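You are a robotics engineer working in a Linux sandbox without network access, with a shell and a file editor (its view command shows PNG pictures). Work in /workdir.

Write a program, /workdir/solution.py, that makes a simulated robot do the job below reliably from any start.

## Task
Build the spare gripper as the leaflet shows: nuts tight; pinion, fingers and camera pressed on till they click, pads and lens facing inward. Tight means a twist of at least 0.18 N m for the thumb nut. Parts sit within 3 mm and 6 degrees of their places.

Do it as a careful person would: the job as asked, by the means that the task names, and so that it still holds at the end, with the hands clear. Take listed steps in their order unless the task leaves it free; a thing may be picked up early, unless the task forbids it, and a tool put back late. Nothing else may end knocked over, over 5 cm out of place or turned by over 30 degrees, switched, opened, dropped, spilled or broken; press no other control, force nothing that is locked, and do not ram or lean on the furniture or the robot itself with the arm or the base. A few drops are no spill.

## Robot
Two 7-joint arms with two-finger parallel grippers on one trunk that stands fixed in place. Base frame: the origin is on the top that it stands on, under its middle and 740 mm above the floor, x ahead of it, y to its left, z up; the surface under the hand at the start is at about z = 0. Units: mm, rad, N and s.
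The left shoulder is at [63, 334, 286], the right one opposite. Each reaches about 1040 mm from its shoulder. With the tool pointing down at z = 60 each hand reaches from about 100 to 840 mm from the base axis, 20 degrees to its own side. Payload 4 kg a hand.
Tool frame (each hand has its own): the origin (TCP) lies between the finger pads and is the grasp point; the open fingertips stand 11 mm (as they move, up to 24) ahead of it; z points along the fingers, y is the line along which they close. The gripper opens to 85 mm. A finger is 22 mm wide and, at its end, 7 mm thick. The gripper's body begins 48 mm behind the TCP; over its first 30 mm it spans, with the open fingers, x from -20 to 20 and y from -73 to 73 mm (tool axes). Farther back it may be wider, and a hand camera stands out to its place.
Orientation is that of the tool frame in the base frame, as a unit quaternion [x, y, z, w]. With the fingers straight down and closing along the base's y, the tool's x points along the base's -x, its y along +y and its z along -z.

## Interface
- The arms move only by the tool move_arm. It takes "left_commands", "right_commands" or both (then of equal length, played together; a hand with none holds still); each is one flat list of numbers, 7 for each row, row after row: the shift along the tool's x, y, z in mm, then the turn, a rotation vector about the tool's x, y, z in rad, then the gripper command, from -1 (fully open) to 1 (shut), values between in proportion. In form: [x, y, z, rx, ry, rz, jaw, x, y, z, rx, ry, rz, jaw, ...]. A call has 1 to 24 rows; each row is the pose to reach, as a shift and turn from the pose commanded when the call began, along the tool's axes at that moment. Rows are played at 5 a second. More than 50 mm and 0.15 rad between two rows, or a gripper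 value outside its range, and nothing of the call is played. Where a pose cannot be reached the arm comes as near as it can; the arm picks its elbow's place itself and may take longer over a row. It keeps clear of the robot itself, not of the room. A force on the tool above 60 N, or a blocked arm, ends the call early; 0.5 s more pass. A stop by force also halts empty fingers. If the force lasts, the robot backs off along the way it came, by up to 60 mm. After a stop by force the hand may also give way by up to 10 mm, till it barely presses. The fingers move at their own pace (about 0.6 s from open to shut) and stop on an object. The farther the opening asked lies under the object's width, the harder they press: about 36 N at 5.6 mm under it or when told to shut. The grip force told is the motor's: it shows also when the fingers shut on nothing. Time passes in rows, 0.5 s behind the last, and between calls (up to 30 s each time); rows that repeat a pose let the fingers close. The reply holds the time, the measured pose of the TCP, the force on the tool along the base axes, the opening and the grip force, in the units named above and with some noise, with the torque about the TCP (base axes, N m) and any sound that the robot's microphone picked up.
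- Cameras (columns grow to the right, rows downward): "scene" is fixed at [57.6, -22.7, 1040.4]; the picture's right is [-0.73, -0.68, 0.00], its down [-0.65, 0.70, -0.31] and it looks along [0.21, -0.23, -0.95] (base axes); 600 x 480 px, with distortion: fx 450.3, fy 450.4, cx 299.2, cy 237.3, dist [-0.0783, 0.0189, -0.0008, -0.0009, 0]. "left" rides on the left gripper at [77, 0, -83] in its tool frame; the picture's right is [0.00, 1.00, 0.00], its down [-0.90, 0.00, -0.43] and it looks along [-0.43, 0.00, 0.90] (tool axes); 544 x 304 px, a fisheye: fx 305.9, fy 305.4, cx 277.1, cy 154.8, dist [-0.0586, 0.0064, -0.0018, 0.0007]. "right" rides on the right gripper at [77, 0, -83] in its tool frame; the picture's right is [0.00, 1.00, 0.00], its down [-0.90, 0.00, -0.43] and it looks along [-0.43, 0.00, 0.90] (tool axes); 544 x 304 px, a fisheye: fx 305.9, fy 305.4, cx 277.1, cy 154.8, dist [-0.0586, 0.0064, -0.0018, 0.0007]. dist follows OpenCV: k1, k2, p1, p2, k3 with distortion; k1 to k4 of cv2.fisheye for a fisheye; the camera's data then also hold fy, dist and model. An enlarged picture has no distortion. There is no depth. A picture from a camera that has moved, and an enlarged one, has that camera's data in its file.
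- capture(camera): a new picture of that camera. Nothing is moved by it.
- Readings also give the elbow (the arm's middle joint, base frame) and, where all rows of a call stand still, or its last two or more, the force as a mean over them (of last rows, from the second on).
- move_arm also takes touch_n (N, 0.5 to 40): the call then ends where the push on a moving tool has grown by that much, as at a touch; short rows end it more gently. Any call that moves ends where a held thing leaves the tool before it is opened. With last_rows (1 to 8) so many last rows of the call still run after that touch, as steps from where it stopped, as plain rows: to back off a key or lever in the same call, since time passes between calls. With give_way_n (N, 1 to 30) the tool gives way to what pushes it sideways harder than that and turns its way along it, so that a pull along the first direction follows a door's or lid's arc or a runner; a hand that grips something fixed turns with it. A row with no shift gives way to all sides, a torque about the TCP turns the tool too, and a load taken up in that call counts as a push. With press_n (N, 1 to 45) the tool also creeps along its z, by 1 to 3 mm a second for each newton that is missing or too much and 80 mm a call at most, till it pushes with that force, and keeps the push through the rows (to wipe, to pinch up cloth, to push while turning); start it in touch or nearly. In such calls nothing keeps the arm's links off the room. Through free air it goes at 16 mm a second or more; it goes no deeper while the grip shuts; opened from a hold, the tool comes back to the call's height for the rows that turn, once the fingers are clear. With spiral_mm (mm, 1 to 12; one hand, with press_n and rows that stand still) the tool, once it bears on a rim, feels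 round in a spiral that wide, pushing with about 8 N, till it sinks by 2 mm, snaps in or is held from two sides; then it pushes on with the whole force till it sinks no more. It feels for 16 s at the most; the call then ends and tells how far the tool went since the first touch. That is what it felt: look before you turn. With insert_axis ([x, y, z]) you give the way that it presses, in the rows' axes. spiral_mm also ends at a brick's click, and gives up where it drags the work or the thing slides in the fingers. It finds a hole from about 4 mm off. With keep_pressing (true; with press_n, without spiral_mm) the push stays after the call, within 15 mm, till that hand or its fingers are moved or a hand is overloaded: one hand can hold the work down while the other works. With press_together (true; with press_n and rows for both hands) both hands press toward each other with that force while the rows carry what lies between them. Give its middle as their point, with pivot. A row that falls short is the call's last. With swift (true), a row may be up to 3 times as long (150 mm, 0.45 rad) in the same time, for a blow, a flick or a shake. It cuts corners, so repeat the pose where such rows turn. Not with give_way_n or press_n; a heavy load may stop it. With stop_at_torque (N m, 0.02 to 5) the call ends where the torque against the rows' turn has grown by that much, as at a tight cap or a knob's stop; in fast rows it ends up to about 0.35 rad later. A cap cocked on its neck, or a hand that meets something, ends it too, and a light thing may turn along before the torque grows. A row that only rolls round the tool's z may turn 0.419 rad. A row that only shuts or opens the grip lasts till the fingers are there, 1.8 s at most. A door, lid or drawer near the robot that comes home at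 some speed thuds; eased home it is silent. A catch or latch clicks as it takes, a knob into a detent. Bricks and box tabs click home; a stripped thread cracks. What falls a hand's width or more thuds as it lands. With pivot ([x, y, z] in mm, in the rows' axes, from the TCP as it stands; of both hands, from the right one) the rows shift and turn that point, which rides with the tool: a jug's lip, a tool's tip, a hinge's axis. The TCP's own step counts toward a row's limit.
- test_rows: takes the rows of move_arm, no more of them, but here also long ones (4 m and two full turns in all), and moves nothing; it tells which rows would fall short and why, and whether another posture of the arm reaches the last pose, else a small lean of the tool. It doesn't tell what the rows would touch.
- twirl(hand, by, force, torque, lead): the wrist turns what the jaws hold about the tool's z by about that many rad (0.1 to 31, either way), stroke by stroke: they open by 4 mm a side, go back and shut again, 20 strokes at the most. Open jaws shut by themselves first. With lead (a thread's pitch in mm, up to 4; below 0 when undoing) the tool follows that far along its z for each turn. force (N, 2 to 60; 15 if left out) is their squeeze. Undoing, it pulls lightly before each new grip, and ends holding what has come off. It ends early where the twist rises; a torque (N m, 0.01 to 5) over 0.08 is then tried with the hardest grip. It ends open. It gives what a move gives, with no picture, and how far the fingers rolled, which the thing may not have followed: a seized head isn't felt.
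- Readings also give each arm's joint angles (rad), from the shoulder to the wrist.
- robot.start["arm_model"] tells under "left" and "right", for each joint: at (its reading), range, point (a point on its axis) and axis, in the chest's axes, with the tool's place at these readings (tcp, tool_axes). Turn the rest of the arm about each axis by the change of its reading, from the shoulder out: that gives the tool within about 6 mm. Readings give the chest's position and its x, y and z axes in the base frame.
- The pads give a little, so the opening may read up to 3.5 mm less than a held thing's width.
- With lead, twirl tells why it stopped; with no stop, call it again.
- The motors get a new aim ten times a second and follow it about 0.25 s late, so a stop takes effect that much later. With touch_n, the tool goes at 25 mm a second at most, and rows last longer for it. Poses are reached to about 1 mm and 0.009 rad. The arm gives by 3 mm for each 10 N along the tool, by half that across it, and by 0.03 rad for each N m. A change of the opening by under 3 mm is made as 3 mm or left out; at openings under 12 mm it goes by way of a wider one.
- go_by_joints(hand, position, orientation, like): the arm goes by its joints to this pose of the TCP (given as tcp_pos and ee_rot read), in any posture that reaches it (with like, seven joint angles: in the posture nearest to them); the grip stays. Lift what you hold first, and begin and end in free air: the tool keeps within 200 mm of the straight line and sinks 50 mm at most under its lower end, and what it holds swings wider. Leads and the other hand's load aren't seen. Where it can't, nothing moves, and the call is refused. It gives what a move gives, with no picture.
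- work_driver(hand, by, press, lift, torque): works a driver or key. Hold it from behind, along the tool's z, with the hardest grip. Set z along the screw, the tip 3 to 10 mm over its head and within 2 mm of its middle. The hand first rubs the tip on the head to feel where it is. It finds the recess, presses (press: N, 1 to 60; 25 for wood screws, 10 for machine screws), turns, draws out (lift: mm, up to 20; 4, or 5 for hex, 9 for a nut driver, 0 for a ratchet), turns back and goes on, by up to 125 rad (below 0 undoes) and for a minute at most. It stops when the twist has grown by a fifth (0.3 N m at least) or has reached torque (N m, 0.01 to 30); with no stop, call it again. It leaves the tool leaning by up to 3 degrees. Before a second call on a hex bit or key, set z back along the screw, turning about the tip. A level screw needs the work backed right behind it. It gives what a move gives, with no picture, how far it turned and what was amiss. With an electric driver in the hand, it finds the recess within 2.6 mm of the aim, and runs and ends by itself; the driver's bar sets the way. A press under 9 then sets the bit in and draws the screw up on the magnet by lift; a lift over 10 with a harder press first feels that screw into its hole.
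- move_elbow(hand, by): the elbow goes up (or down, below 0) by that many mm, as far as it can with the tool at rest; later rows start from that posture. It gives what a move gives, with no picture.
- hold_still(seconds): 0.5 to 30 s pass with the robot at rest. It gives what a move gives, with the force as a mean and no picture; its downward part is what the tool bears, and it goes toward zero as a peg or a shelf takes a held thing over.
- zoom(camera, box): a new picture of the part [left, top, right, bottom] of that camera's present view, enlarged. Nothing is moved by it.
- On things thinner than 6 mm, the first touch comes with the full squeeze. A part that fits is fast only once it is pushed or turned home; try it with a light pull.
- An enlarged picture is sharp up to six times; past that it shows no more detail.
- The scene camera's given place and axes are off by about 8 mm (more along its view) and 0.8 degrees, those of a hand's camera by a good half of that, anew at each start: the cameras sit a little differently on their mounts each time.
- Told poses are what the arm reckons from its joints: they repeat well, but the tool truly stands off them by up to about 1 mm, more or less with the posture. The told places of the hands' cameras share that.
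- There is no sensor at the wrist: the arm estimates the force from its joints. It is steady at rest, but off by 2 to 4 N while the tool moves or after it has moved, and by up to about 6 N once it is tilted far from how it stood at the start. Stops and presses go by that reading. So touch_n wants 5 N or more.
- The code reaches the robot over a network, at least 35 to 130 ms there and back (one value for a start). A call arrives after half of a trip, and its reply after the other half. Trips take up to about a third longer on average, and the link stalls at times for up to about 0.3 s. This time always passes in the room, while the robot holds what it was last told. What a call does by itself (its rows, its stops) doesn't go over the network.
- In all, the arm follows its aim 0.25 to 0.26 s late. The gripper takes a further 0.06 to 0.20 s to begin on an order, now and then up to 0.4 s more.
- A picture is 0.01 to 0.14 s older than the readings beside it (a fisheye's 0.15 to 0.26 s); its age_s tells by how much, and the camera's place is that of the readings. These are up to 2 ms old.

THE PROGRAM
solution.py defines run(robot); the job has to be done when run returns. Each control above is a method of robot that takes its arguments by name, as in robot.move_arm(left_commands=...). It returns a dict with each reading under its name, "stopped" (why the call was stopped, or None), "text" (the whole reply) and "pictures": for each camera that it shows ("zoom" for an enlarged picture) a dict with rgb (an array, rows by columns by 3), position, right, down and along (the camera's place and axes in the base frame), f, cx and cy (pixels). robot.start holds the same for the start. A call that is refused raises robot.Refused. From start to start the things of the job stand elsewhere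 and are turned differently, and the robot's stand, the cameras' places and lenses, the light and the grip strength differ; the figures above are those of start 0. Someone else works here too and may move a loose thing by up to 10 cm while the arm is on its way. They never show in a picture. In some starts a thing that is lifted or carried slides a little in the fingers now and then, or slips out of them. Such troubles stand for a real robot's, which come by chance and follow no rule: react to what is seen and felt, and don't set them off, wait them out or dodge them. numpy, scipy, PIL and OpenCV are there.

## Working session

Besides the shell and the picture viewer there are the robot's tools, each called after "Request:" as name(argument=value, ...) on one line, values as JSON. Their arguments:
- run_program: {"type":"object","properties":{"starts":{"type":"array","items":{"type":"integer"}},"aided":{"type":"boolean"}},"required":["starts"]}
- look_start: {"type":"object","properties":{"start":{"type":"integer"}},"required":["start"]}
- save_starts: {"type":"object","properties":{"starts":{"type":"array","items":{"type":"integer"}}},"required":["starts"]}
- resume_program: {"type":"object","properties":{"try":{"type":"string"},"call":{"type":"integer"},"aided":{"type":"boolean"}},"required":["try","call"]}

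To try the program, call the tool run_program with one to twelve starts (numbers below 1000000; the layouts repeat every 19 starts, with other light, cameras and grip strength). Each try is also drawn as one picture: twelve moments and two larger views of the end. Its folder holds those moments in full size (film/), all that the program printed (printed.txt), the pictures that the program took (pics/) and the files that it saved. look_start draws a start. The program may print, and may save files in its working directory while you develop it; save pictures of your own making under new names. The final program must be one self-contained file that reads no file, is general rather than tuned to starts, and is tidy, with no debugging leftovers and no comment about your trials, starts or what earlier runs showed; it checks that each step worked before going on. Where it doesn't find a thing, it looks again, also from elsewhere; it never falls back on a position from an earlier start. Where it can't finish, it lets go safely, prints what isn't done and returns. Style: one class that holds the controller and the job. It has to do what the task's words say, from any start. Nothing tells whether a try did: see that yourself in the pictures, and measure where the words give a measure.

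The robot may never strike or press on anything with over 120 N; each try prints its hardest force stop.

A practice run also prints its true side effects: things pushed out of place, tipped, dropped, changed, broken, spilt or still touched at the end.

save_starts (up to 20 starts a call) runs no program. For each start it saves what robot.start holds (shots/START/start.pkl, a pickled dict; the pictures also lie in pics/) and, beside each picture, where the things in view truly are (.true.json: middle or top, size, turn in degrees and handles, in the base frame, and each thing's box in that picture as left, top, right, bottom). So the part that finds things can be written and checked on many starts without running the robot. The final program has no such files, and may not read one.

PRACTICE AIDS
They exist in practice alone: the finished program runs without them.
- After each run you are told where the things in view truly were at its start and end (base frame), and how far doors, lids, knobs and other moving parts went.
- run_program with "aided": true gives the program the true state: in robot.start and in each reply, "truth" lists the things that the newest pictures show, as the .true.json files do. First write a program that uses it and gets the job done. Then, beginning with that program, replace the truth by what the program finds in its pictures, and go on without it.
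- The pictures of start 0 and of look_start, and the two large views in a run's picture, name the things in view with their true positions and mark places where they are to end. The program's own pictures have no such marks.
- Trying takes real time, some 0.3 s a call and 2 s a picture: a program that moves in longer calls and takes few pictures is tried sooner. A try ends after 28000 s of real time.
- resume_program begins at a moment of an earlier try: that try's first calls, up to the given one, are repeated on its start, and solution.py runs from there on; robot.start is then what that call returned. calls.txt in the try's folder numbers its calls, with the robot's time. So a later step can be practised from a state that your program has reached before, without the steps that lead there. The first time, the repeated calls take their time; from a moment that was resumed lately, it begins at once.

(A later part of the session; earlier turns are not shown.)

```bash
cd /workdir; cat src/a_geom.py src/b_models.py
```

```text
"""Builds the spare gripper: finds the parts with the hand cameras and fits them in the leaflet's order."""
import itertools
import re
from functools import lru_cache
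from types import SimpleNamespace as Record

import cv2
import numpy as np
from numpy.linalg import inv as inverse
from scipy import ndimage
from scipy.spatial import ConvexHull, cKDTree
from scipy.spatial.transform import Rotation

X, Y, Z = np.eye(3)


# ---------------------------------------------------------------- poses (4 x 4 matrices, mm)

def unit(v):
    return v / np.maximum(np.linalg.norm(v, axis=-1, keepdims=True), 1e-12)


def pose(position=(0, 0, 0), rotation=np.eye(3)):
    T = np.eye(4)
    T[:3, :3], T[:3, 3] = rotation, position
    return T


def shift(x=0.0, y=0.0, z=0.0):
    return pose((x, y, z))


def turn(axis, degrees):
    return pose(rotation=Rotation.from_rotvec(np.radians(degrees) * unit(np.asarray(axis, float))).as_matrix())


def twist(step):
    """The pose given by a shift and a rotation vector."""
    return pose(step[:3], Rotation.from_rotvec(step[3:6]).as_matrix())


def twist_of(T):
    return np.r_[T[:3, 3], Rotation.from_matrix(T[:3, :3]).as_rotvec()]


def apply(T, points):
    return np.asarray(points, float) @ T[:3, :3].T + T[:3, 3]


def angle(a, b):
    """Degrees between two directions."""
    return float(np.degrees(np.arccos(np.clip(unit(a) @ unit(b), -1, 1))))


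def gap(A, B):
    """Distance (mm) and angle (degrees) between two poses."""
    step = twist_of(inverse(A) @ B)
    return np.linalg.norm(step[:3]), np.degrees(np.linalg.norm(step[3:]))


def heading(T):
    return float(np.degrees(np.arctan2(T[1, 0], T[0, 0])))


def aligning(a, b):
    """The smallest turn that takes direction a to direction b."""
    axis = np.cross(a, b)
    if np.linalg.norm(axis) < 1e-9:
        axis = np.cross(a, X if abs(unit(a)[0]) < 0.9 else Y)
    return turn(axis, angle(a, b))


# ---------------------------------------------------------------- shapes made of convex solids

def slab(x0, x1, y0, y1, z):
    return [[x0, y0, z], [x1, y0, z], [x1, y1, z], [x0, y1, z]]


def box(x0, x1, y0, y1, z0, z1, top=0.0, foot=0.0, steep=1.0):
    """Corners of a box whose upper or lower rim may be chamfered."""
    corners = slab(x0, x1, y0, y1, z0 + steep * foot) + slab(x0, x1, y0, y1, z1 - steep * top)
    for c, z in ((top, z1), (foot, z0)):
        if c:
            corners += slab(x0 + c, x1 - c, y0 + c, y1 - c, z)
    return np.array(corners, float)


def lathe(levels, x=0.0, y=0.0, sides=16):
    """Corners of a round solid, given as (radius, height) pairs."""
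    a = np.arange(sides) * 2 * np.pi / sides
    return np.concatenate([np.c_[x + r * np.cos(a), y + r * np.sin(a), np.full(sides, z)] for r, z in levels])


def disc(r, z0, z1, x=0.0, y=0.0, sides=16):
    return lathe([(r, z0), (r, z1)], x, y, sides)


def shape(solids):
    """A shape from (corners, paint) pairs: its face planes, its edges as pairs of corners, and beads along them."""
    planes, starts, paints, edges, frames, count = [], [], [], [], [], 0
    for corners, paint in solids:
        hull = ConvexHull(corners)
        faces = np.array([e for i, e in enumerate(hull.equations)
                          if not (np.abs(hull.equations[:i] - e).max(1) < 1e-4).any()])
        on = np.abs(corners @ faces[:, :3].T + faces[:, 3]) < 1e-3
        shared = on.astype(int) @ on.T
        pairs = np.argwhere(np.triu(shared, 1) >= 2)
        edges += list(count + pairs)
        frames.append(np.concatenate([np.linspace(a, b, 2 + int(np.linalg.norm(b - a) / 4))
                                      for a, b in corners[pairs]]))
        starts.append(len(planes))
        planes += list(faces)
        paints += [paint] * len(faces)
        count += len(corners)
    corners = np.concatenate([c for c, _ in solids])
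    beads = np.unique(np.concatenate(frames).round(1), axis=0)
    low, high = corners.min(0), corners.max(0)
    return Record(solids=solids, corners=corners, planes=np.array(planes), starts=np.array(starts),
                  paints=np.array(paints), edges=np.array(edges), frames=frames, beads=beads,
                  low=low, high=high, middle=(low + high) / 2, radius=np.linalg.norm(high - low) / 2)


def crown(form, depth):
    """The corners that lie less than a depth under a shape's top."""
    return form.corners[form.corners[:, 2] > form.high[2] - depth]


def cast(form, origin, rays):
    """Where rays from one origin first meet a shape: the multiple of each ray (inf for a miss) and the face."""
    slope = (rays @ form.planes[:, :3].T).astype(np.float32)
    slope[np.abs(slope) < 1e-7] = 1e-7
    t = -(form.planes[:, :3] @ origin + form.planes[:, 3]).astype(np.float32) / slope
    entering = np.where(slope < 0, t, -np.inf)
    enter = np.maximum.reduceat(entering, form.starts, axis=1)
    leave = np.minimum.reduceat(np.where(slope > 0, t, np.inf), form.starts, axis=1)
    enter[(enter > leave) | (enter <= 0)] = np.inf
    first, reach = enter.argmin(1), enter.min(1)
    owner = np.searchsorted(form.starts, np.arange(len(form.planes)), side="right") - 1
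    return reach, np.where(owner == first[:, None], entering, -np.inf).argmax(1)


def first_hit(things, eye, toward):
    """Where the ray from an eye through a point first meets one of the things; that point if it meets none."""
    reach = min(cast(thing.form, apply(inverse(thing.T), eye), [toward - eye] @ thing.T[:3, :3])[0][0]
                for thing in things)
    return eye + (toward - eye) * min(reach, 1)


def clearance(form, T, points, enough):
    """How far points lie outside of a shape at pose T, at least; negative inside, and rough beyond `enough`."""
    local = (points - T[:3, 3]) @ T[:3, :3]
    room = np.sqrt(np.maximum(np.abs(local - form.middle) - (form.high - form.middle), 0) ** 2 @ np.ones(3))
    near = room < enough
    if near.any():
        heights = form.planes[:, :3] @ local[near].T + form.planes[:, 3:]
        faces = np.maximum.reduceat(heights, form.starts, axis=0).min(0)
        room[near] = np.where(room[near] > 0, np.maximum(room[near], faces), faces)
    return room


def apart(form, T, things, enough=6.0):
    """The narrowest gap between a shape at pose T and the things, up to `enough`."""
    least, beads, middle = enough, apply(T, form.beads), apply(T, [form.middle])
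    for thing in things:
        if clearance(thing.form, thing.T, middle, 0)[0] < form.radius:
            least = min(least, clearance(thing.form, thing.T, beads, enough).min(),
                        clearance(form, T, apply(thing.T, thing.form.beads), enough).min())
    return least
# ---------------------------------------------------------------- the kit
# The housing's frame: origin on the table under the motor's axis, x along the racks, y toward the bracket.

HALF = turn(Z, 180)
OVER = turn(X, 180)


def moved(T, solids):
    return [(apply(T, corners), paint) for corners, paint in solids]


def doubled(solids):
    """Solids together with their copies half a turn round z."""
    return solids + moved(HALF, solids)


def hold(centre, across, width, depths, skews=(0,), spare=False):
    """A place to grip: the axis that the jaws close along, and how far their tips may lie past and beside a centre."""
    ahead = -Z if across[2] == 0 else X
    return Record(T=pose(centre, np.c_[np.cross(across, ahead), across, ahead]), width=width, spare=spare,
                  offsets=[(rank, skew, depth) for rank, depth in enumerate(depths) for skew in skews])


def kind(name, solids, holds, alike=(np.eye(4),), body=None, floors=(3,), slides=False):
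    """A kind of part.

    alike lists the turns that leave it the same, body is a plainer shape for keeping clear, and floors are the
    heights that it may lie at: on the bench, or in a stand of its own. Some kinds slide along x once they are fitted.
    Its flips are the half turns that leave its first solid the same, so that they are easily mistaken for it.
    """
    form = shape(body or solids)
    counts = np.ceil((form.high - form.low) / 29)
    cell = (form.high - form.low) / counts
    balls = form.low + cell * (np.array(list(np.ndindex(*counts.astype(int)))) + 0.5)
    centre = shift(*solids[0][0].mean(0))
    flips = [centre @ turn(axis, 180) @ inverse(centre) for axis in (X, Y, Z)]
    return Record(name=name, look=shape(solids), paint=solids[0][1], form=form, holds=holds, alike=list(alike),
                  flips=[flip for flip in flips if not any(np.allclose(flip, same, atol=0.01) for same in alike)],
                  balls=balls, ball_radius=np.linalg.norm(cell) / 2, top=(0, 0, form.high[2]),
                  period=360 / sum(same[2, 2] > 0 for same in alike), floors=floors, slides=slides)


def wheel(count, height):
    return [turn(Z, 360 * k / count) @ flip for flip in (np.eye(4), shift(z=height) @ OVER) for k in range(count)]


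STUD_X, SOCKET_Y, MAT_TOP = 74.1, 60.1, 6.0
HOUSING = shape([(c, "metal") for c in (
    box(-94.6, 94.6, -49.3, 74.1, MAT_TOP, 18), box(-22.9, 22.9, -28, 28, 18, 23.6),
    box(-17.9, -12.5, 51.2, 69.1, 18, 41.6), box(12.5, 17.9, 51.2, 69.1, 18, 41.6),
    box(-12.5, 12.5, 51.2, 55.7, 18, 41.6), box(-12.5, 12.5, 64.5, 69.1, 18, 41.6))] + doubled([(c, "metal") for c in (
        box(22.9, 86, -28, 28, 18, 61.8), box(48.8, 86, -28, 28, 61.8, 72), box(22.5, 49.9, 24, 28, 61.8, 72, top=1),
        box(22.5, 49.9, -28, -24, 61.8, 72, top=1), box(22.5, 49.9, -13, -7.55, 61.8, 69, top=1),
        box(-22.9, 22.9, 15.5, 20.6, 23.6, 30.5, top=1), lathe([(3, 72), (3, 86.2), (2, 87.2)], x=STUD_X))]))

MOTOR = kind("motor",
             [(box(-22, 22, -15, 15, 0, 35.2, foot=1.5, steep=1.5), "dark"), (disc(7.1, 35.2, 38.2), "steel"),
              (lathe([(3, 38.2), (3, 45), (2, 46.4)]), "steel")]
             + doubled([(box(-17.1, 17.1, 15, 15.05, 13.3, 25.6), "label")]),
             [hold((x, 0, 24), Y, 30, (9, 3)) for x in (0, -9, 9)] + [hold((0, 0, 20), X, 44, (9, 3))]
             + [hold((19, 0, 17.6), Z, 35.2, (9, 3), spare=True)],
             alike=[np.eye(4), HALF])
TOOTH = np.array([[x, y, z] for z in (0, 9) for x, y in ((11.3, -1.46), (11.3, 1.46), (13.27, 0.54), (13.27, -0.54))])
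PINION = kind("pinion",
              [(disc(11.6, 0, 9, sides=20), "brass"), (disc(3.3, -0.03, 9.03), "hole")]
              + [(apply(turn(Z, 18 * k), TOOTH), "brass") for k in range(20)],
              [hold((0, 0, 4.5), apply(turn(Z, yaw), Y), 26, (3.5, 2.3, 1.1, -0.2), (0, -4, 4, -8, 8))
               for yaw in (0, 9)] + [hold((0, 0, 4.5), Z, 9, (6, 0), spare=True)],
              alike=wheel(20, 9), body=[(disc(13, 0, 9, sides=20), "brass")])
RACK = kind("rack",
            [(box(-8, 76.1, -23.6, -13.2, 0, 9.1, foot=1), "cream"),
             (box(-8, 8.1, -14.2, 7.1, 0, 9.1, foot=1), "cream"),
             (box(-6, 6, -6, 6, 9.1, 32.1, top=1.45, steep=1.6), "cream")],
            [hold((0, 0, 21), axis, 12, (9, 6, 3)) for axis in (Y, X)]
            + [hold((36, -17.7, 4.5), Y, 11.6, (3.3, 2, 0.5, -1), (0, -7, 7))]
            + [hold((0, -1, 4.5), X, 16.1, (6, 3, 0), (0, -4, 4), spare=True),
               hold((0, -8.2, 4.5), Y, 30.7, (3.3, 1), spare=True),
               hold((30, -18.4, 4.5), Z, 9.1, (4, 1), (0, -12, 12), spare=True)],
            slides=True)
COVER = kind("cover",
             [(box(-86, 86, -27.8, 27.8, 0, 5), "dark")]
             + doubled([(disc(3.8, -0.03, 5.03, x=STUD_X), "hole"), (box(20.4, 47.7, -7.3, 7.3, -0.03, 5.03), "hole")]),
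             [hold((0, 0, 2.5), Y, 56, (7, 4, 1.2, -0.5))],
             alike=wheel(2, 5), floors=(18, 3))
NUT = kind("nut",
           [(disc(13.1, 5, 16, sides=12), "steel"), (disc(7, 0, 5), "steel"), (disc(3.3, -0.03, 16.03), "hole")],
           [hold((0, 0, 9), apply(turn(Z, 15), Y), 25.2, (6.5, 4.5, 2.5, 0.5)),
            hold((0, 0, 8), Z, 16, (6, 2), spare=True)],
           alike=wheel(12, 16)[:12])
FINGER = kind("finger",
              [(box(-10.9, 10.9, -10.9, 10.9, 0, 20.8), "orange"), (box(8.9, 11.7, -8.4, 8.4, 36.3, 66.6), "dark"),
               (np.array(slab(-10.85, 8.9, -8.6, 8.6, 20.8) + slab(2.1, 8.9, -8.6, 8.6, 67.7)), "orange"),
               (box(-6.4, 6.4, -6.4, 6.4, -0.03, 1), "hole")],
              [hold((3, 0, 46), Y, 17.7, (13, 6))] + [hold((0, 0, 13), axis, 22, (7, 4, 1)) for axis in (X, Y)],
              slides=True)
BRACKET = kind("bracket",
               [(box(-12, 12, -4, 4, 0, 65), "blue"), (box(-6, 6, -4, 4, 65, 75, top=1.15, steep=1.6), "blue")],
               [hold((0, 0, 52), X, 24, (12, 2.8, 1.5, 0), (0, -4, 4, -7, 7)), hold((0, 0, 52), Y, 8, (12,)),
                hold((0, 0, 25), X, 24, (2.8, 1.5, 0), spare=True), hold((0, 0, 35), Y, 8, (6,), spare=True)],
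               alike=[np.eye(4), HALF], floors=(9, 3))
CAMERA = kind("camera",
              [(box(-18.9, 18.9, -11.9, 11.9, 0, 29.9), "grey"), (box(-6.4, 6.4, -4.4, 4.4, -0.03, 1), "hole"),
               (apply(shift(z=18) @ turn(X, 90), disc(9, 11.9, 17, sides=24)), "dark")],
              [hold((0, 0, 16), X, 38, (9, 4)), hold((0, 0, 15), Z, 30, (9, 4))])

KINDS = {k.name: k for k in (MOTOR, PINION, RACK, COVER, NUT, FINGER, BRACKET, CAMERA)}


@lru_cache(maxsize=None)
def rests(name):
    """The poses in which a kind of part can lie on a level top, with its middle over the origin."""
    kind, found = KINDS[name], []
    solids = [corners for corners, paint in kind.form.solids if paint != "hole"]
    corners = np.concatenate(solids)
    centre = np.average([c.mean(0) for c in solids], 0, [ConvexHull(c).volume for c in solids])
    for plane in sorted(ConvexHull(corners).equations, key=lambda plane: plane[2]):
        T = aligning(plane[:3], -Z)
        points = apply(T, corners)
        foot = ConvexHull(points[points[:, 2] < points[:, 2].min() + 0.1, :2], qhull_options="QJ")
        steady = (foot.equations @ np.r_[apply(T, centre)[:2], 1]).max() < -0.7
        if steady and all(angle(same[:3, :3] @ plane[:3], -P[2, :3]) > 8 for P in found for same in kind.alike):
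            found.append(shift(*-apply(T, kind.form.middle)[:2], -points[:, 2].min()) @ T)
    return found


def spins(kind):
    """Turns from which to begin a fit: a wheel's teeth or flats may stand anywhere between two like turns."""
    return [turn(Z, kind.period * k / 3) for k in range(3 if len(kind.alike) > 4 else 1)]


def nearest_alike(kind, T, wanted):
    """The same pose of a part, named so that it lies nearest to a wanted one."""
    return max((T @ same for same in kind.alike), key=lambda P: np.trace(P[:3, :3].T @ wanted[:3, :3]))


def step(name, part, seat, entry, caught, on=None, button=None, thread=0.0):
    """A step of the leaflet.

    The seat is given in the frame of the housing, or of the part of the step named by `on`. The part meets its
    guides `entry` over the seat, and they hold it from `caught` on. It is clicked home by a push on its `button`,
    or screwed down by `thread`.
    """
    return Record(name=name, kind=part, seat=seat, entry=entry, caught=caught, on=on, button=button, thread=thread)


STEPS = [step("motor", MOTOR, shift(z=24), 48, 4.5),
         step("pinion", PINION, shift(z=38.4), 9, 4.5, "motor", (0, 0, 9)),
         step("first rack", RACK, shift(-34, 0, 62), 11, 5),
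         step("second rack", RACK, HALF @ shift(-34, 0, 62), 11, 5),
         step("cover", COVER, shift(z=72), 22, 8),
         step("first nut", NUT, shift(STUD_X, 0, 77), 5, 2.8, thread=6),
         step("second nut", NUT, shift(-STUD_X, 0, 77), 5, 2.8, thread=6),
         step("first finger", FINGER, shift(z=16), 16, 9, "first rack", (5.5, 0, 67.6)),
         step("second finger", FINGER, shift(z=16), 16, 9, "second rack", (5.5, 0, 67.6)),
         step("bracket", BRACKET, shift(0, SOCKET_Y, 22), 20, 11),
         step("camera", CAMERA, shift(z=65), 10, 5, "bracket", (0, 0, 30))]

# The bench round the housing, as (x0, x1, y0, y1): its top, the kit's mat and the mat of the kit next to it.
TABLE, MAT, NEXT_MAT = (-1200, 565, -337, 563), (-290, 290, -87, 133), (-950, -330, -85, 133)
FLOORS = [shape([(box(*area, -60, top), "bench")]) for area, top in ((TABLE, 0), (MAT, MAT_TOP), (NEXT_MAT, MAT_TOP))]
WALLS = [shape([(c, "wall")]) for c in (box(-1200, 760, 550, 750, 0, 1500), box(560, 760, -900, 750, 0, 1500))]
RAILS = shape([(box(x, x + 10, 73, 127, MAT_TOP, 17.5), "bench") for x in (135, 235)])
LEAFLET = shape([(np.array(slab(-210, 210, -97, 97, 0) + slab(-210, 210, 36, 42, 266)), "paper")])
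ROUND_LEAFLET = shape([(np.array(slab(-218, 218, -102, 105, 0) + slab(-218, 218, 31, 50, 272)), "paper")])
FITTINGS = [shape([(c, "bench")]) for c in (
    box(222, 258, 7.5, 33.5, MAT_TOP, 24), box(-377, -347, -79, 128, 0, 24), box(-367, -358, -73, 123, 0, 151),
    box(-950, -377, -85, 133, 0, 45), box(-950, -830, -85, 133, 0, 120), ROUND_LEAFLET.corners + (-620, 454, 0))]


# ---------------------------------------------------------------- the robot's shape

def tip(width):
    """How far the fingertips stand ahead of the TCP at an opening."""
    return np.sqrt(57.15 ** 2 - (width / 2 - 5.5) ** 2) - 32.8


def pad_solids(width):
    rim = [(s * x, z + tip(width)) for x, z in ((11, -37.5), (11, -3), (10.1, -0.9), (8, 0)) for s in (1, -1)]
    return [(np.array([[x, width / 2 + y, z] for y in sides for x, z in rim]), paint)
            for sides, paint in (((0, 1.55), "dark"), ((1.55, 6.6), "steel"))]


@lru_cache(maxsize=None)
def hand_shape(width):
    """The hand in the tool's frame, at an opening."""
    y, z, out = width / 2, tip(width), 63 + width / 8.5
    links = slab(-14, 14, y + 2, y + 18, z - 38) + slab(-14, 14, y + 2, y + 31, z - 44)
    links += slab(-19, 19, 10, out, -65) + slab(-19, 19, 10, out, -88)
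    return shape(doubled(pad_solids(width) + [(box(-7.5, 7.5, y + 6, y + 13.5, z - 40, z - 6), "dark"),
                                              (np.array(links), "dark")])
                 + [(c, "dark") for c in (box(-20, 20, -40, 40, -100, -46), disc(40, -230, -85, sides=10),
                                          box(-56, -32, -18, 18, -118, -80), box(30, 97, -15, 15, -140, -78),
                                          box(35, 80, -46, 46, -165, -138))])


MAST = [shape([(c, "robot") for c in solids]) for solids in (
    [disc(52, 0, 48), box(-34, 34, -34, 34, 47, 89), box(-82, 73, -27, 27, 88, 108), disc(35, 88, 120, x=-82)],
    [np.r_[lathe([(20, 100)], sides=8), lathe([(20, 980)], x=-218, sides=8)]], [box(-260, 120, -70, 70, 960, 1150)])]
PEDESTAL = shape([(disc(50, 0, 215, sides=12), "robot"), (disc(64, 215, 340, sides=12), "robot")])
LIMB = shape([(lathe([(30, -58), (62, -24), (62, 24), (30, 58)], sides=8), "robot")])
CAMERA_TURN = Rotation.from_euler("xyz", (-25.5, 0, 90), degrees=True).as_matrix()
CAMERA_PLACE = pose((77, 0, -82.5), CAMERA_TURN)
```

```bash
cd /workdir; cat src/c_vision.py src/cc_find.py
```

```text
# ---------------------------------------------------------------- pictures and edge fitting

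def make_view(picture, mount=np.eye(4)):
    """A picture with its camera; mount corrects the camera's told place."""
    axes = Rotation.from_matrix(np.c_[picture["right"], picture["down"], picture["along"]]).as_matrix()
    told = pose(picture["position"], axes)
    image = cv2.GaussianBlur(np.log(picture["rgb"].astype(np.float32) + 12), (0, 0), 0.7)
    return Record(rgb=picture["rgb"], image=image, told=told, T=told @ mount, model=picture.get("model"),
                  f=np.array([picture["f"], picture.get("fy", picture["f"])]),
                  centre=np.array([picture["cx"], picture["cy"]]), dist=picture.get("dist"),
                  size=np.array(picture["rgb"].shape[1::-1]), blinds=[], changed=None)


def project(view, points):
    """Pixels of base-frame points; far outside the picture for points behind the camera."""
    local = apply(inverse(view.T), points)
    xy = local[..., :2] / np.maximum(local[..., 2:], 1e-3)
    r = np.maximum(np.linalg.norm(xy, axis=-1, keepdims=True), 1e-9)
    if view.model == "fisheye":
        a, k = np.arctan(r), view.dist
        xy = xy / r * a * (1 + k[0] * a ** 2 + k[1] * a ** 4 + k[2] * a ** 6 + k[3] * a ** 8)
    elif view.model == "radial":
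        xy = xy * (1 + view.dist[0] * np.minimum(r, 1.2) ** 2 + view.dist[1] * np.minimum(r, 1.2) ** 4)
    return np.clip(np.where(local[..., 2:] > 1, xy * view.f + view.centre, -1e4), -1e4, 1e4)


def within(view, pixels, margin=0.0):
    return ((pixels >= margin) & (pixels <= view.size - 1 - margin)).all(-1)


def sample(image, pixels):
    pixels = pixels.astype(np.float32)
    return cv2.remap(image, pixels[..., 0], pixels[..., 1], cv2.INTER_LINEAR, borderMode=cv2.BORDER_REPLICATE)


def hidden(view, points, blinds):
    """Which points lie behind one of the (shape, pose) pairs."""
    behind = np.zeros(len(points), bool)
    for form, T in blinds:
        back = inverse(T)
        eye = apply(back, view.T[:3, 3])
        rays = apply(back, points) - eye
        to_middle = form.middle - eye
        near = np.flatnonzero(np.linalg.norm(np.cross(unit(rays), to_middle), axis=1) < form.radius)
        if len(near):
            behind[near] |= cast(form, eye, rays[near])[0] < 1 - 0.5 / np.linalg.norm(rays[near], axis=1)
    return behind


def outline(form, T, view, blinds=(), spacing=7.0):
    """Points on those edges of a shape that the view should show, about `spacing` pixels apart."""
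    eye = apply(inverse(T), view.T[:3, 3])
    a, b = form.corners[form.edges[:, 0]], form.corners[form.edges[:, 1]]
    scale = view.f[0] / np.linalg.norm(form.middle - eye)
    length = np.linalg.norm(np.cross(b - a, unit((a + b) / 2 - eye)), axis=1) * scale
    counts = np.where(length > 3.5, np.maximum(np.round(length / spacing), 1), 0).astype(int)
    edge = np.repeat(np.arange(len(a)), counts)
    part = (np.arange(len(edge)) - np.repeat(np.cumsum(counts) - counts, counts) + 0.5) / counts[edge]
    points = a[edge] + part[:, None] * (b - a)[edge]
    keep = within(view, project(view, apply(T, points)), 4)
    points, along = points[keep], unit((b - a)[edge[keep]])
    rays = points - eye
    aside = unit(np.cross(rays, along)) * max(0.12, 0.5 / scale)
    (t0, f0), (t1, f1) = cast(form, eye, rays - aside), cast(form, eye, rays + aside)
    far = np.linalg.norm(rays, axis=1)
    d0, d1 = (np.minimum(t0, 9) - 1) * far, (np.minimum(t1, 9) - 1) * far
    slack = 0.5 + 4 * np.linalg.norm(aside, axis=1)
    bend = (form.planes[f0, :3] * form.planes[f1, :3]).sum(1)
    rim = np.isinf(t0) != np.isinf(t1)
    step = (np.abs(d0 - d1) > 2 * slack) & (np.abs(form.planes[f0] - form.planes[f1]).max(1) > 0.05)
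    painted = form.paints[f0] != form.paints[f1]
    keep = (np.abs(np.minimum(d0, d1)) < slack) & (rim | step | painted | (bend < 0.8))
    keep[keep] = ~hidden(view, apply(T, points[keep]), list(view.blinds) + list(blinds))
    return Record(points=points[keep], along=along[keep])


def find_edges(view, marks, T, reach):
    """Looks across each mark for the picture's edges, up to `reach` pixels to either side."""
    pixels = project(view, apply(T, marks.points))
    tangent = unit(project(view, apply(T, marks.points + 0.2 * marks.along)) - pixels)
    normal = tangent[:, ::-1] * [1, -1]
    offsets = np.arange(-reach - 2, reach + 3, dtype=float)
    line = pixels[:, None] + offsets[:, None] * normal[:, None]
    profile = sum(sample(view.image, line + k * tangent[:, None]) for k in (-2.4, -1.2, 0, 1.2, 2.4)) / 5
    slope = np.linalg.norm(profile[:, 2:] - profile[:, :-2], axis=2) / 2
    before, here, after = slope[:, :-2], slope[:, 1:-1], slope[:, 2:]
    place = offsets[2:-2] + 0.5 * (before - after) / np.minimum(before - 2 * here + after, -1e-9)
    ground = np.percentile(slope, 25, axis=1)[:, None]
    strength = np.where((here >= before) & (here > after), np.clip((here - 1.5 * ground - 0.008) / 0.05, 0, 1), 0)
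    strength = np.where(here > 0.3 * ndimage.maximum_filter1d(here, 9, axis=1), strength, 0)
    return Record(pixels=pixels, normal=normal, place=np.where(strength > 0, place, 0), strength=strength)


def match(found, moved, spread):
    """For marks that have moved by so many pixels: the offset of the likeliest edge, and the trust in it."""
    miss = found.place - moved[:, None]
    fit = found.strength / (1 + (miss / spread) ** 2) ** 2
    best = fit.argmax(1)[:, None]
    return np.take_along_axis(miss, best, 1)[:, 0], np.take_along_axis(fit, best, 1)[:, 0]


def fit_edges(form, views, place, start, stiffness, schedule, blinds=()):
    """Adjusts numbers till a shape's edges lie on those of the pictures.

    place(numbers, view) gives the shape's pose and the camera's; stiffness holds the numbers near zero;
    schedule lists the search widths in mm. Returns the numbers, the share of the edges that were met,
    and the length of all edges in view.
    """
    numbers = np.array(start, float)
    share = length = 0.0

    def pixels(values, view, marks):
        T, view.T = place(values, view)
        return project(view, apply(T, marks.points))

    for width in schedule:
        sights, length = [], 0.0
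        for view in views:
            T, view.T = place(numbers, view)
            scale = view.f[0] / np.linalg.norm(apply(T, form.middle) - view.T[:3, 3])
            spacing = max(7.0, form.radius * scale / 30)
            marks = outline(form, T, view, blinds, spacing)
            if len(marks.points) > 5:
                length += len(marks.points) * spacing / scale
                reach = int(np.clip(width * scale * 1.5, 4, 60))
                found = find_edges(view, marks, T, reach)
                slopes = np.stack([((pixels(numbers + d, view, marks) - found.pixels) * found.normal).sum(1) / 1e-4
                                   for d in 1e-4 * np.eye(len(numbers))], 1)
                sights.append((found, slopes, max(width * scale, 1.6)))
        if not sights:
            break
        change = np.zeros(len(numbers))
        for narrowing in (1.0, 1.0, 0.8, 0.6, 0.5):
            firmness, pull, met = np.diag(stiffness + 1e-9), -stiffness * (numbers + change), []
            for found, slopes, spread in sights:
                moved = slopes @ change
                miss, trust = match(found, moved, spread * narrowing)
                weight = trust / (spread * narrowing) ** 2 / 4
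                firmness += (slopes.T * weight) @ slopes
                pull += slopes.T @ (weight * miss)
                met.append(np.sqrt(match(found, moved, max(spread, 2.0))[1]))
            change += np.linalg.solve(firmness, pull)
        numbers += change
        share = float(np.concatenate(met).mean())
    for view in views:
        view.T = place(numbers, view)[1]
    return numbers, share, length


def fit_pose(form, T, views, slack, schedule, blinds=()):
    """Fits a shape's pose; slack gives how far it may be off (mm and degrees, in base axes about its middle).

    Of several pictures each may see it shifted a little, since the arm's readings are off with its posture.
    """
    middle = shift(*apply(T, form.middle))
    local, count = inverse(middle) @ T, len(views) if len(views) > 1 else 0
    stiffness = 1 / np.r_[np.array(slack) * np.r_[1, 1, 1, [np.pi / 180] * 3], [0.6] * 2 * count] ** 2
    order = {id(view): k for k, view in enumerate(views)}

    def place(numbers, view):
        aside = view.T[:3, :2] @ numbers[6:].reshape(-1, 2)[order[id(view)]] if count else np.zeros(3)
        return shift(*aside) @ middle @ twist(numbers) @ local, view.T

    numbers, share, length = fit_edges(form, views, place, np.zeros(len(stiffness)), stiffness, schedule, blinds)
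    return Record(T=middle @ twist(numbers) @ local, share=share, length=length)


def edge_maps(view, reach):
    """For six directions: how clear an edge lies across that direction within `reach` pixels of each pixel."""
    gx, gy = (cv2.Sobel(view.image, cv2.CV_32F, *order) / 8 for order in ((1, 0), (0, 1)))
    xx, xy, yy = (gx * gx).sum(2), (gx * gy).sum(2), (gy * gy).sum(2)
    slope = np.sqrt(cv2.GaussianBlur(xx + yy, (0, 0), 1))
    strength = np.clip((slope - 1.5 * np.median(slope) - 0.008) / 0.04, 0, 1)
    direction = np.arctan2(cv2.GaussianBlur(2 * xy, (0, 0), 1), cv2.GaussianBlur(xx - yy, (0, 0), 1))
    brush = cv2.getStructuringElement(cv2.MORPH_ELLIPSE, (2 * int(reach) + 1,) * 2)
    return np.array([cv2.GaussianBlur(cv2.dilate(strength * (np.cos(direction - k * np.pi / 3) > 0.77), brush), (0, 0),
                                      max(reach / 2, 0.8)) for k in range(6)])


def edge_scores(view, maps, marks, T, shifts):
    """For each shift of a shape's pose: the summed strength of the picture's edges under its marks."""
    points = apply(T, marks.points)
    tangent = project(view, apply(T, marks.points + 0.2 * marks.along)) - project(view, points)
    bins = np.round(np.arctan2(tangent[:, 0], -tangent[:, 1]) * 6 / np.pi).astype(int) % 6
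    pixels = np.clip(project(view, points + shifts[:, None]).round().astype(int), 0, view.size - 1)
    return maps[bins, pixels[..., 1], pixels[..., 0]].sum(1)


def fit_mount(sights):
    """The camera's pose on the hand from pictures of the pads, and the share of their edges that it explains."""
    pad = shape(moved(shift(y=-5.5, z=-tip(11)), pad_solids(11)))
    grid, scores = np.mgrid[-14:15, -14:15, -18:19:2].reshape(3, -1).T, 0
    for view in sights:
        view.T = CAMERA_PLACE
        marks = outline(pad, view.pad, view, spacing=20)
        scores = scores + edge_scores(view, edge_maps(view, view.f[0] / 200), marks, view.pad, -grid @ CAMERA_TURN.T)
    step, share, _ = fit_edges(pad, sights, lambda s, view: (view.pad, CAMERA_PLACE @ twist(s)),
                               np.r_[grid[scores.argmax()], 0, 0, 0], 1 / np.repeat([8, 0.012], 3) ** 2,
                               (2, 1, 0.6, 0.4, 0.3))
    return CAMERA_PLACE @ twist(step), share


def fit_grip(kind, view, grip, slack):
    """Adjusts the tool's pose in a held part's frame to a picture from that hand.

    The part may shift and swing between the pads by about `slack`. One picture tells little about its distance,
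    so a shift along the line of sight is allowed for but not believed.
    """
    centre = shift(z=tip(view.width) - 8)
    sight = unit(centre[:3, 3] - CAMERA_PLACE[:3, 3])
    spin = np.abs(grip[2, :3]) * 8 * (len(kind.alike) > 4)
    stiffness = 1 / np.r_[0.6 * slack, 0.2, slack, np.radians(np.maximum([1.5, 1.5 * slack, 0.8], spin)), 0.5] ** 2

    def held(numbers):
        return centre @ twist(numbers) @ inverse(centre) @ inverse(grip)

    def place(numbers, view):
        return view.tool @ shift(*numbers[6] * sight) @ held(numbers), view.T

    numbers, share, length = fit_edges(kind.look, [view], place, np.zeros(7), stiffness, (2, 1.4, 1, 0.6, 0.4, 0.4))
    return Record(grip=inverse(held(numbers)), share=share, length=length)


def find_grip(kind, view, grip):
    """The same for a part that may have slid or swung far between the jaws."""
    centre, edges, guesses = shift(z=tip(view.width) - 8), edge_maps(view, view.f[0] / 110), []
    shifts = np.mgrid[-7.5:8:1.5, 0:1, -7.5:8:1.5].reshape(3, -1).T
    for x, z, pitch in itertools.product((-15, 0, 15), (0, 15), range(-84, 85, 6)):
        held = shift(x, 0, z) @ centre @ turn(Y, pitch) @ inverse(centre) @ inverse(grip)
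        marks = outline(kind.look, view.tool @ held, view, spacing=12)
        if len(marks.points) > 5:
            scores = edge_scores(view, edges, marks, view.tool @ held, shifts @ view.tool[:3, :3].T)
            guesses.append((scores.max() - 0.5 * len(marks.points), inverse(shift(*shifts[scores.argmax()]) @ held)))
    starts = [guess for _, guess in sorted(guesses, key=lambda guess: -guess[0])[:8]]
    starts += [grip @ shift(*drop * unit(view.tool[2, :3] * [1, 0, 1])) for drop in (0, 2, 4, 7, 10, 14, 18)]
    fits = [fit_grip(kind, view, start, 2.5) for start in starts]
    return max(fits, key=lambda fit: merit(fit) - np.dot(gap(fit.grip, grip), (0.3, 0.5)))
# ---------------------------------------------------------------- finding things by colour
# Tones are lightness, warmth and greenness: logarithms of colour ratios, counted from the bare table's.

TONES = np.array([[1 / 3, 1, -0.5], [1 / 3, 0, 1], [1 / 3, -1, -0.5]], np.float32)
MAT_TONES = ((MAT, (0.1, 0.47, 0.04)), (NEXT_MAT, (0.0, 0.25, 0.15)))
PAINTS = {"dark": ((-9, 0.05, -0.1), (-0.2, 0.36, 0.07)), "grey": ((-0.9, 0.1, -0.1), (0.4, 0.35, 0.07)),
          "steel": ((-0.7, 0.09, -0.1), (9, 0.39, 0.07)), "cream": ((-0.6, 0.2, -0.1), (9, 0.41, 0.07)),
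          "brass": ((-9, 0.68, 0.12), (9, 9, 9)), "orange": ((-9, 0.75, -9), (9, 9, 0.14)),
          "blue": ((-9, -9, -9), (9, -0.12, 9)), "label": ((-9, 0.05, -0.1), (-0.9, 0.6, 0.09))}


def inset(rectangle, x, y):
    """How far points lie inside of a rectangle."""
    return np.minimum.reduce([x - rectangle[0], rectangle[1] - x, y - rectangle[2], rectangle[3] - y])


def bluest(view):
    """The tone of the bare table: that of the coolest large patch of a picture."""
    tones = cv2.resize(view.image, None, fx=1 / 6, fy=1 / 6, interpolation=cv2.INTER_AREA).reshape(-1, 3) @ TONES
    return np.median(tones[tones[:, 1] < np.percentile(tones[:, 1], 5) + 0.1], 0)


def tones_at(view, points):
    """Lightness, warmth and greenness at rows of points; not a number where the picture doesn't show them."""
    pixels = project(view, points)
    tones = sample(cv2.GaussianBlur(view.image, (0, 0), 1.5), pixels) @ TONES - bluest(view)
    return np.moveaxis(np.where(within(view, pixels)[..., None], tones, np.nan), -1, 0)


def find_bench(views):
    """The housing's frame, roughly, from where the pictures show the table and the two mats."""
    ground = np.dstack([*np.meshgrid(*[np.arange(-1600, 1601, 10)] * 2), np.zeros((321, 321))])
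    colours = 0
    for view in views:
        light, warmth, green = tones_at(view, ground)
        colours = colours + np.dstack([np.abs(warmth) < 0.09,
                                       (np.abs(warmth - 0.49) < 0.12) & (green < 0.1) & (light > -0.4),
                                       (np.abs(warmth - 0.26) < 0.14) & (green > 0.1)]).astype(np.float32)
    best, near = Record(score=-np.inf), ground[80:-80, 80:-80]
    for yaw in np.arange(0, 360, 2.5):
        x, y, _ = np.moveaxis(apply(turn(Z, -yaw), near), -1, 0)
        layout = np.select([inset(area, x, y)[..., None] > 0 for area in (MAT, NEXT_MAT, TABLE)],
                           np.array([(-3, 3, -1), (-3, -1, 3), (1, -2, -1)]), np.array((-2, 0, -1)))
        scores = cv2.matchTemplate(np.minimum(colours, 1), layout.astype(np.float32), cv2.TM_CCORR)
        if scores.max() > best.score:
            best = Record(score=scores.max(), T=shift(*near.reshape(-1, 3)[scores.argmax()]) @ turn(Z, yaw))
    return best.T


def find_housing(view, frame, blinds):
    """Fits the housing to a picture, searching round a rough pose."""
    scale = view.f[0] / np.linalg.norm(frame[:3, 3] - view.T[:3, 3])
    edges, shifts, fits = edge_maps(view, 2.5 * scale), np.mgrid[-60:61:3, -60:61:3, 0:1].reshape(3, -1).T, []
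    for yaw in range(-6, 7, 2):
        T = frame @ turn(Z, yaw)
        scores = edge_scores(view, edges, outline(HOUSING, T, view, blinds, 5 * scale), T, shifts)
        fits.append(fit_pose(HOUSING, shift(*shifts[scores.argmax()]) @ T, [view], [5, 5, 1, 0.1, 0.1, 2],
                             (5, 4, 3, 2, 1), blinds))
    return max(fits, key=merit)


def find_leaflet(views, frame):
    """Fits the leaflet that stands behind the kit, beginning where paper borders best on bare table."""
    up = np.linspace(0.05, 0.6, 8)[:, None] * [0, 133, 266] - [0, 97, 0]
    border = np.r_[np.linspace((-195, -97, 0), (195, -97, 0), 20), up - 210 * X, up + 210 * X]
    outward = np.repeat([-Y, -X, X], (20, 8, 8), 0)
    poses = np.array([frame @ shift(x, y) @ turn(Z, yaw) for x in range(-200, 231, 12) for y in range(280, 481, 12)
                      for yaw in range(-20, 21, 4)])
    scores = 0
    for view in views:
        bare = [np.abs(tones_at(view, (border + side * outward) @ poses[:, :3, :3].transpose(0, 2, 1)
                                + poses[:, None, :3, 3])[1]) for side in (9, -9)]
        scores = scores + ((bare[0] < 0.1) & (bare[1] > 0.14)).sum(1)
    return fit_pose(LEAFLET, poses[scores.argmax()], views, [12, 12, 0.1, 0.1, 0.1, 4], (12, 6, 3, 2))


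def shadow_mask(view, blinds):
    """The pixels that the (shape, pose) pairs cover."""
    mask = np.zeros(view.size[::-1], np.float32)
    for form, T in blinds:
        for beads in form.frames:
            points = apply(T, beads)
            pixels = project(view, points[(points - view.T[:3, 3]) @ view.T[:3, 2] > 32])
            if len(pixels) > 2:
                cv2.fillConvexPoly(mask, cv2.convexHull(pixels.round().astype(np.int32)), 1)
    return mask


def differences(view, earlier, distance):
    """Where an enlarged picture differs from an earlier one from the same place, at about this distance."""
    pixels = np.dstack(np.meshgrid(*map(np.arange, view.size)))
    points = apply(view.T, distance * np.dstack([(pixels - view.centre) / view.f, np.ones(view.size[::-1])]))
    change = cv2.GaussianBlur(view.image - sample(earlier.image, project(earlier, points)), (0, 0), 1.5) @ TONES
    return (np.abs(change - np.median(change, (0, 1))) > (0.13, 0.1, 0.1)).any(2).astype(np.float32)


def top_view(view, frame, centre, half, cell, height=3.0):
    """A picture laid flat on a square of the bench, with what differs there from the bare bench or has changed."""
    steps = np.arange(-half, half + 1, cell)
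    x, y = np.meshgrid(centre[0] + steps, centre[1] + steps)
    points = apply(frame, np.stack([x, y, np.full_like(x, height)], 2))
    pixels = project(view, points)
    scale = view.f[0] / np.linalg.norm(points[len(x) // 2, len(x) // 2] - view.T[:3, 3])
    tones = sample(cv2.GaussianBlur(view.image, (0, 0), max(0.5 * cell * scale, 0.5)), pixels) @ TONES - view.table
    seen = within(view, pixels, 1) & (sample(view.mask, pixels) < 0.01) & (inset(TABLE, x, y) > 8)
    bare, rim = np.zeros_like(tones), np.zeros_like(seen)
    for mat, tone in MAT_TONES:
        bare[inset(mat, x, y) > 0] = tone
        rim |= np.abs(inset(mat, x, y)) < 3 + 3 / scale
    odd = tones - bare
    sheen = cv2.medianBlur(np.clip(128 + 200 * odd[..., 1] * seen, 0, 255).astype(np.uint8), int(55 / cell) * 2 + 1)
    warmer = odd[..., 1] - np.clip((sheen - 128.0) / 200, -0.06, 0.1)
    strong = (tones[..., 1] > 0.7) | (tones[..., 1] < -0.15) | (tones[..., 0] < -0.85) | (tones[..., 0] > 0.55)
    thing = strong | ~rim & (np.abs(warmer) > 0.07) if view.changed is None else sample(view.changed, pixels) > 0.5
    return Record(x=x, y=y, points=points, tones=tones, odd=odd, known=seen & (thing | ~rim), thing=seen & thing)


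def table_tone(top, earlier):
    """The bare table's tone in a top view that counts from an earlier one; that stays if too little bench shows."""
    odd = top.odd[top.known]
    if len(odd) < 150:
        return earlier
    warmths = np.linspace(-0.5, 0.5, 51)
    alike = np.abs(odd[:, 1] - warmths[:, None]) < 0.05
    return earlier + np.median(odd[alike[alike.sum(1).argmax()]], 0)


def painted(top, paints):
    """Where a top view shows a thing of one of these paints."""
    ranges = [PAINTS[paint] for paint in paints if paint in PAINTS]
    return top.thing & np.any([((top.tones > low) & (top.tones < high)).all(2) for low, high in ranges], 0)


def blobs(top, cell):
    """Patches of a top view that may be parts, each with the kinds that its colour allows."""
    found, solid = [], np.ones((int(5 / cell) + 1,) * 2, np.uint8)
    for paints in (("brass",), ("orange",), ("blue",), ("dark", "grey", "steel", "cream")):
        labels, count = ndimage.label(cv2.morphologyEx(painted(top, paints).astype(np.uint8), cv2.MORPH_OPEN, solid))
        for label in np.flatnonzero(np.bincount(labels.ravel())[1:] * cell ** 2 > 110) + 1:
            patch = labels == label
            kinds = [kind for kind in KINDS.values()
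                     if kind.paint in paints and painted(top, [kind.paint])[patch].mean() > 0.2]
            found.append(Record(points=top.points[patch], kinds=kinds))
    return found


def match_outlines(kind, poses, views, tops, frame):
    """Slides the shadows of poses over top views; gives each one's best score and the pose moved to that place."""
    solids = [corners for corners, paint in kind.form.solids if paint != "hole"]
    ends, corners = np.cumsum([len(c) for c in solids])[:-1], np.concatenate(solids)
    found = []
    for T in poses:
        if kind.paint == "steel" and abs(T[2, 2]) > 0.6:  # Its sides mirror the bench, so only the upper face shows.
            body = solids[0]
            ends, corners = [], body[(body[:, 2] - body[:, 2].mean()) * T[2, 2] > 0]
        elif kind.paint == "steel":
            ends, corners = [], solids[0]
        score, pull, firmness = 0.0, np.zeros(3), np.diag([1e-4, 1e-4, 0.01])
        middle = apply(T, kind.form.middle)
        for view, top in zip(views, tops):
            eye, points = view.T[:3, 3], np.r_[apply(T, corners), [middle]]
            flat = eye + (points - eye) * ((top.points[0, 0, 2] - eye[2]) / (points[:, 2] - eye[2]))[:, None]
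            cells = apply(inverse(frame), flat)[:, :2] / top.cell
            cells -= cells.min(0)
            stamp = np.zeros(np.minimum(cells.max(0)[::-1].astype(int) + 2, top.x.shape), np.float32)
            for part in np.split((16 * cells[:-1]).astype(np.int32), ends):
                cv2.fillConvexPoly(stamp, cv2.convexHull(part), 1, shift=4)
            fits = cv2.matchTemplate(top.evidence, stamp, cv2.TM_CCORR)
            best = np.unravel_index(fits.argmax(), fits.shape)
            spot = top.points[0, 0] + frame[:3, :2] @ (cells[-1] + best[::-1]) * top.cell
            across = np.eye(3) - np.outer(unit(spot - eye), unit(spot - eye))
            score += fits[best] * top.cell ** 2
            pull += across @ (spot - middle)
            firmness += across
        found.append(Record(score=score, T=shift(*np.linalg.solve(firmness, pull)) @ T))
    return sorted(found, key=lambda guess: -guess.score)


def distinct(kind, guesses, degrees, count):
    """The first few guesses that are turned differently from each other."""
    kept = []
    for guess in guesses:
        if len(kept) < count and all(gap(nearest_alike(kind, guess.T, k.T), k.T)[1] > degrees for k in kept):
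            kept.append(guess)
    return kept


def merit(fit):
    """By how many mm a fit's edges are borne out more than by chance."""
    return (fit.share - 0.5) * fit.length


def recognise(kind, views, frame, near, spread, blinds):
    """Poses of a part that lies within `spread` of a point of the surface under it, the likeliest first."""
    form, cell, tops = kind.form, max(kind.form.radius / 30, 1.0), []
    for view in views:
        away = near - view.T[:3, 3]
        spot = apply(inverse(frame), near + away * min(form.radius / 2, 20) / -away[2])
        top = top_view(view, frame, spot, 1.4 * form.radius + spread, cell, near[2])
        own = painted(top, set(kind.look.paints))
        shaded = (-0.85 < top.odd[..., 0]) & (top.odd[..., 0] < -0.15) & (np.abs(top.odd[..., 1]) < 0.14)
        top.cell = cell
        top.evidence = np.select([own & shaded, own, top.thing, top.known], [0.2, 1, -0.1, -0.7]).astype(np.float32)
        tops.append(top)
    tilts = [turn(apply(turn(Z, azimuth), X), tilt) for azimuth in range(0, 360, 45) for tilt in (14, 28, 44)]
    guesses = []
    for rest in rests(kind.name):
        period = kind.period if abs(rest[2, 2]) > 0.99 else 360
        yaws = np.linspace(0, period, int(period * form.radius / 350) + 1, endpoint=False)
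        poses = [shift(*near) @ turn(Z, yaw) @ rest for yaw in yaws]
        guesses.append(distinct(kind, match_outlines(kind, poses, views, tops, frame), 40, 2))
    upright, guesses = guesses[0][0], sorted(sum(guesses, []), key=lambda guess: -guess.score)
    leaning = []
    for guess in distinct(kind, [upright] + guesses, 1, 4):
        middle = shift(*apply(guess.T, form.middle))
        poses = [middle @ tilt @ inverse(middle) @ guess.T for tilt in tilts]
        poses = [shift(z=max(near[2] - 3 - apply(T, form.corners)[:, 2].min(), 0)) @ T for T in poses]
        leaning += match_outlines(kind, poses, views, tops, frame)[:2]
    guesses = distinct(kind, [upright] + guesses[:7] + leaning, 5, 16)
    guesses = [guess for guess in guesses if guess.score > 0.6 * max(g.score for g in guesses) > 0]
    scales = [view.f[0] / np.linalg.norm(near - view.T[:3, 3]) for view in views]
    maps = [edge_maps(view, 1.2 * scale) for view, scale in zip(views, scales)] if guesses else []
    shifts = np.mgrid[-6:6.1:1.5, -6:6.1:1.5, -4:4.1:2].reshape(3, -1).T
    fits = []
    for guess in guesses:
        scores = sum(edge_scores(view, edges, outline(kind.look, guess.T, view, blinds, 2.5 * scale), guess.T, shifts)
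                     for view, edges, scale in zip(views, maps, scales))
        T = shift(*shifts[(scores * (1 - 0.01 * np.linalg.norm(shifts, axis=1))).argmax()]) @ guess.T
        fits.append(fit_pose(kind.look, T, views, [8, 8, 6, 12, 12, 12], (3.5, 2, 1.2), blinds))
    fits = [fit_pose(kind.look, fit.T @ spin, views, [6, 6, 4, 8, 8, 8], (1.2, 0.7, 0.4), blinds)
            for fit in distinct(kind, sorted(fits, key=merit, reverse=True), 4, 4) for spin in spins(kind)]
    for fit in fits:
        inside = [(sample(shadow_mask(view, [(kind.look, fit.T)]), project(view, top.points)) > 0.5) & top.known
                  for view, top in zip(views, tops)]
        filled = sum((top.thing & cells).sum() for top, cells in zip(tops, inside)) / max(np.sum(inside), 1)
        beads = apply(fit.T, form.beads)
        shown = max((within(view, project(view, beads)) & ~hidden(view, beads, view.blinds + blinds)).mean()
                    for view in views)
        fit.share -= 0.7 * max((0.7 if kind.paint == "steel" else 0.87) - filled, 0) + max(0.6 - shown, 0)
    return distinct(kind, sorted(fits, key=merit, reverse=True), 20, 2)
```

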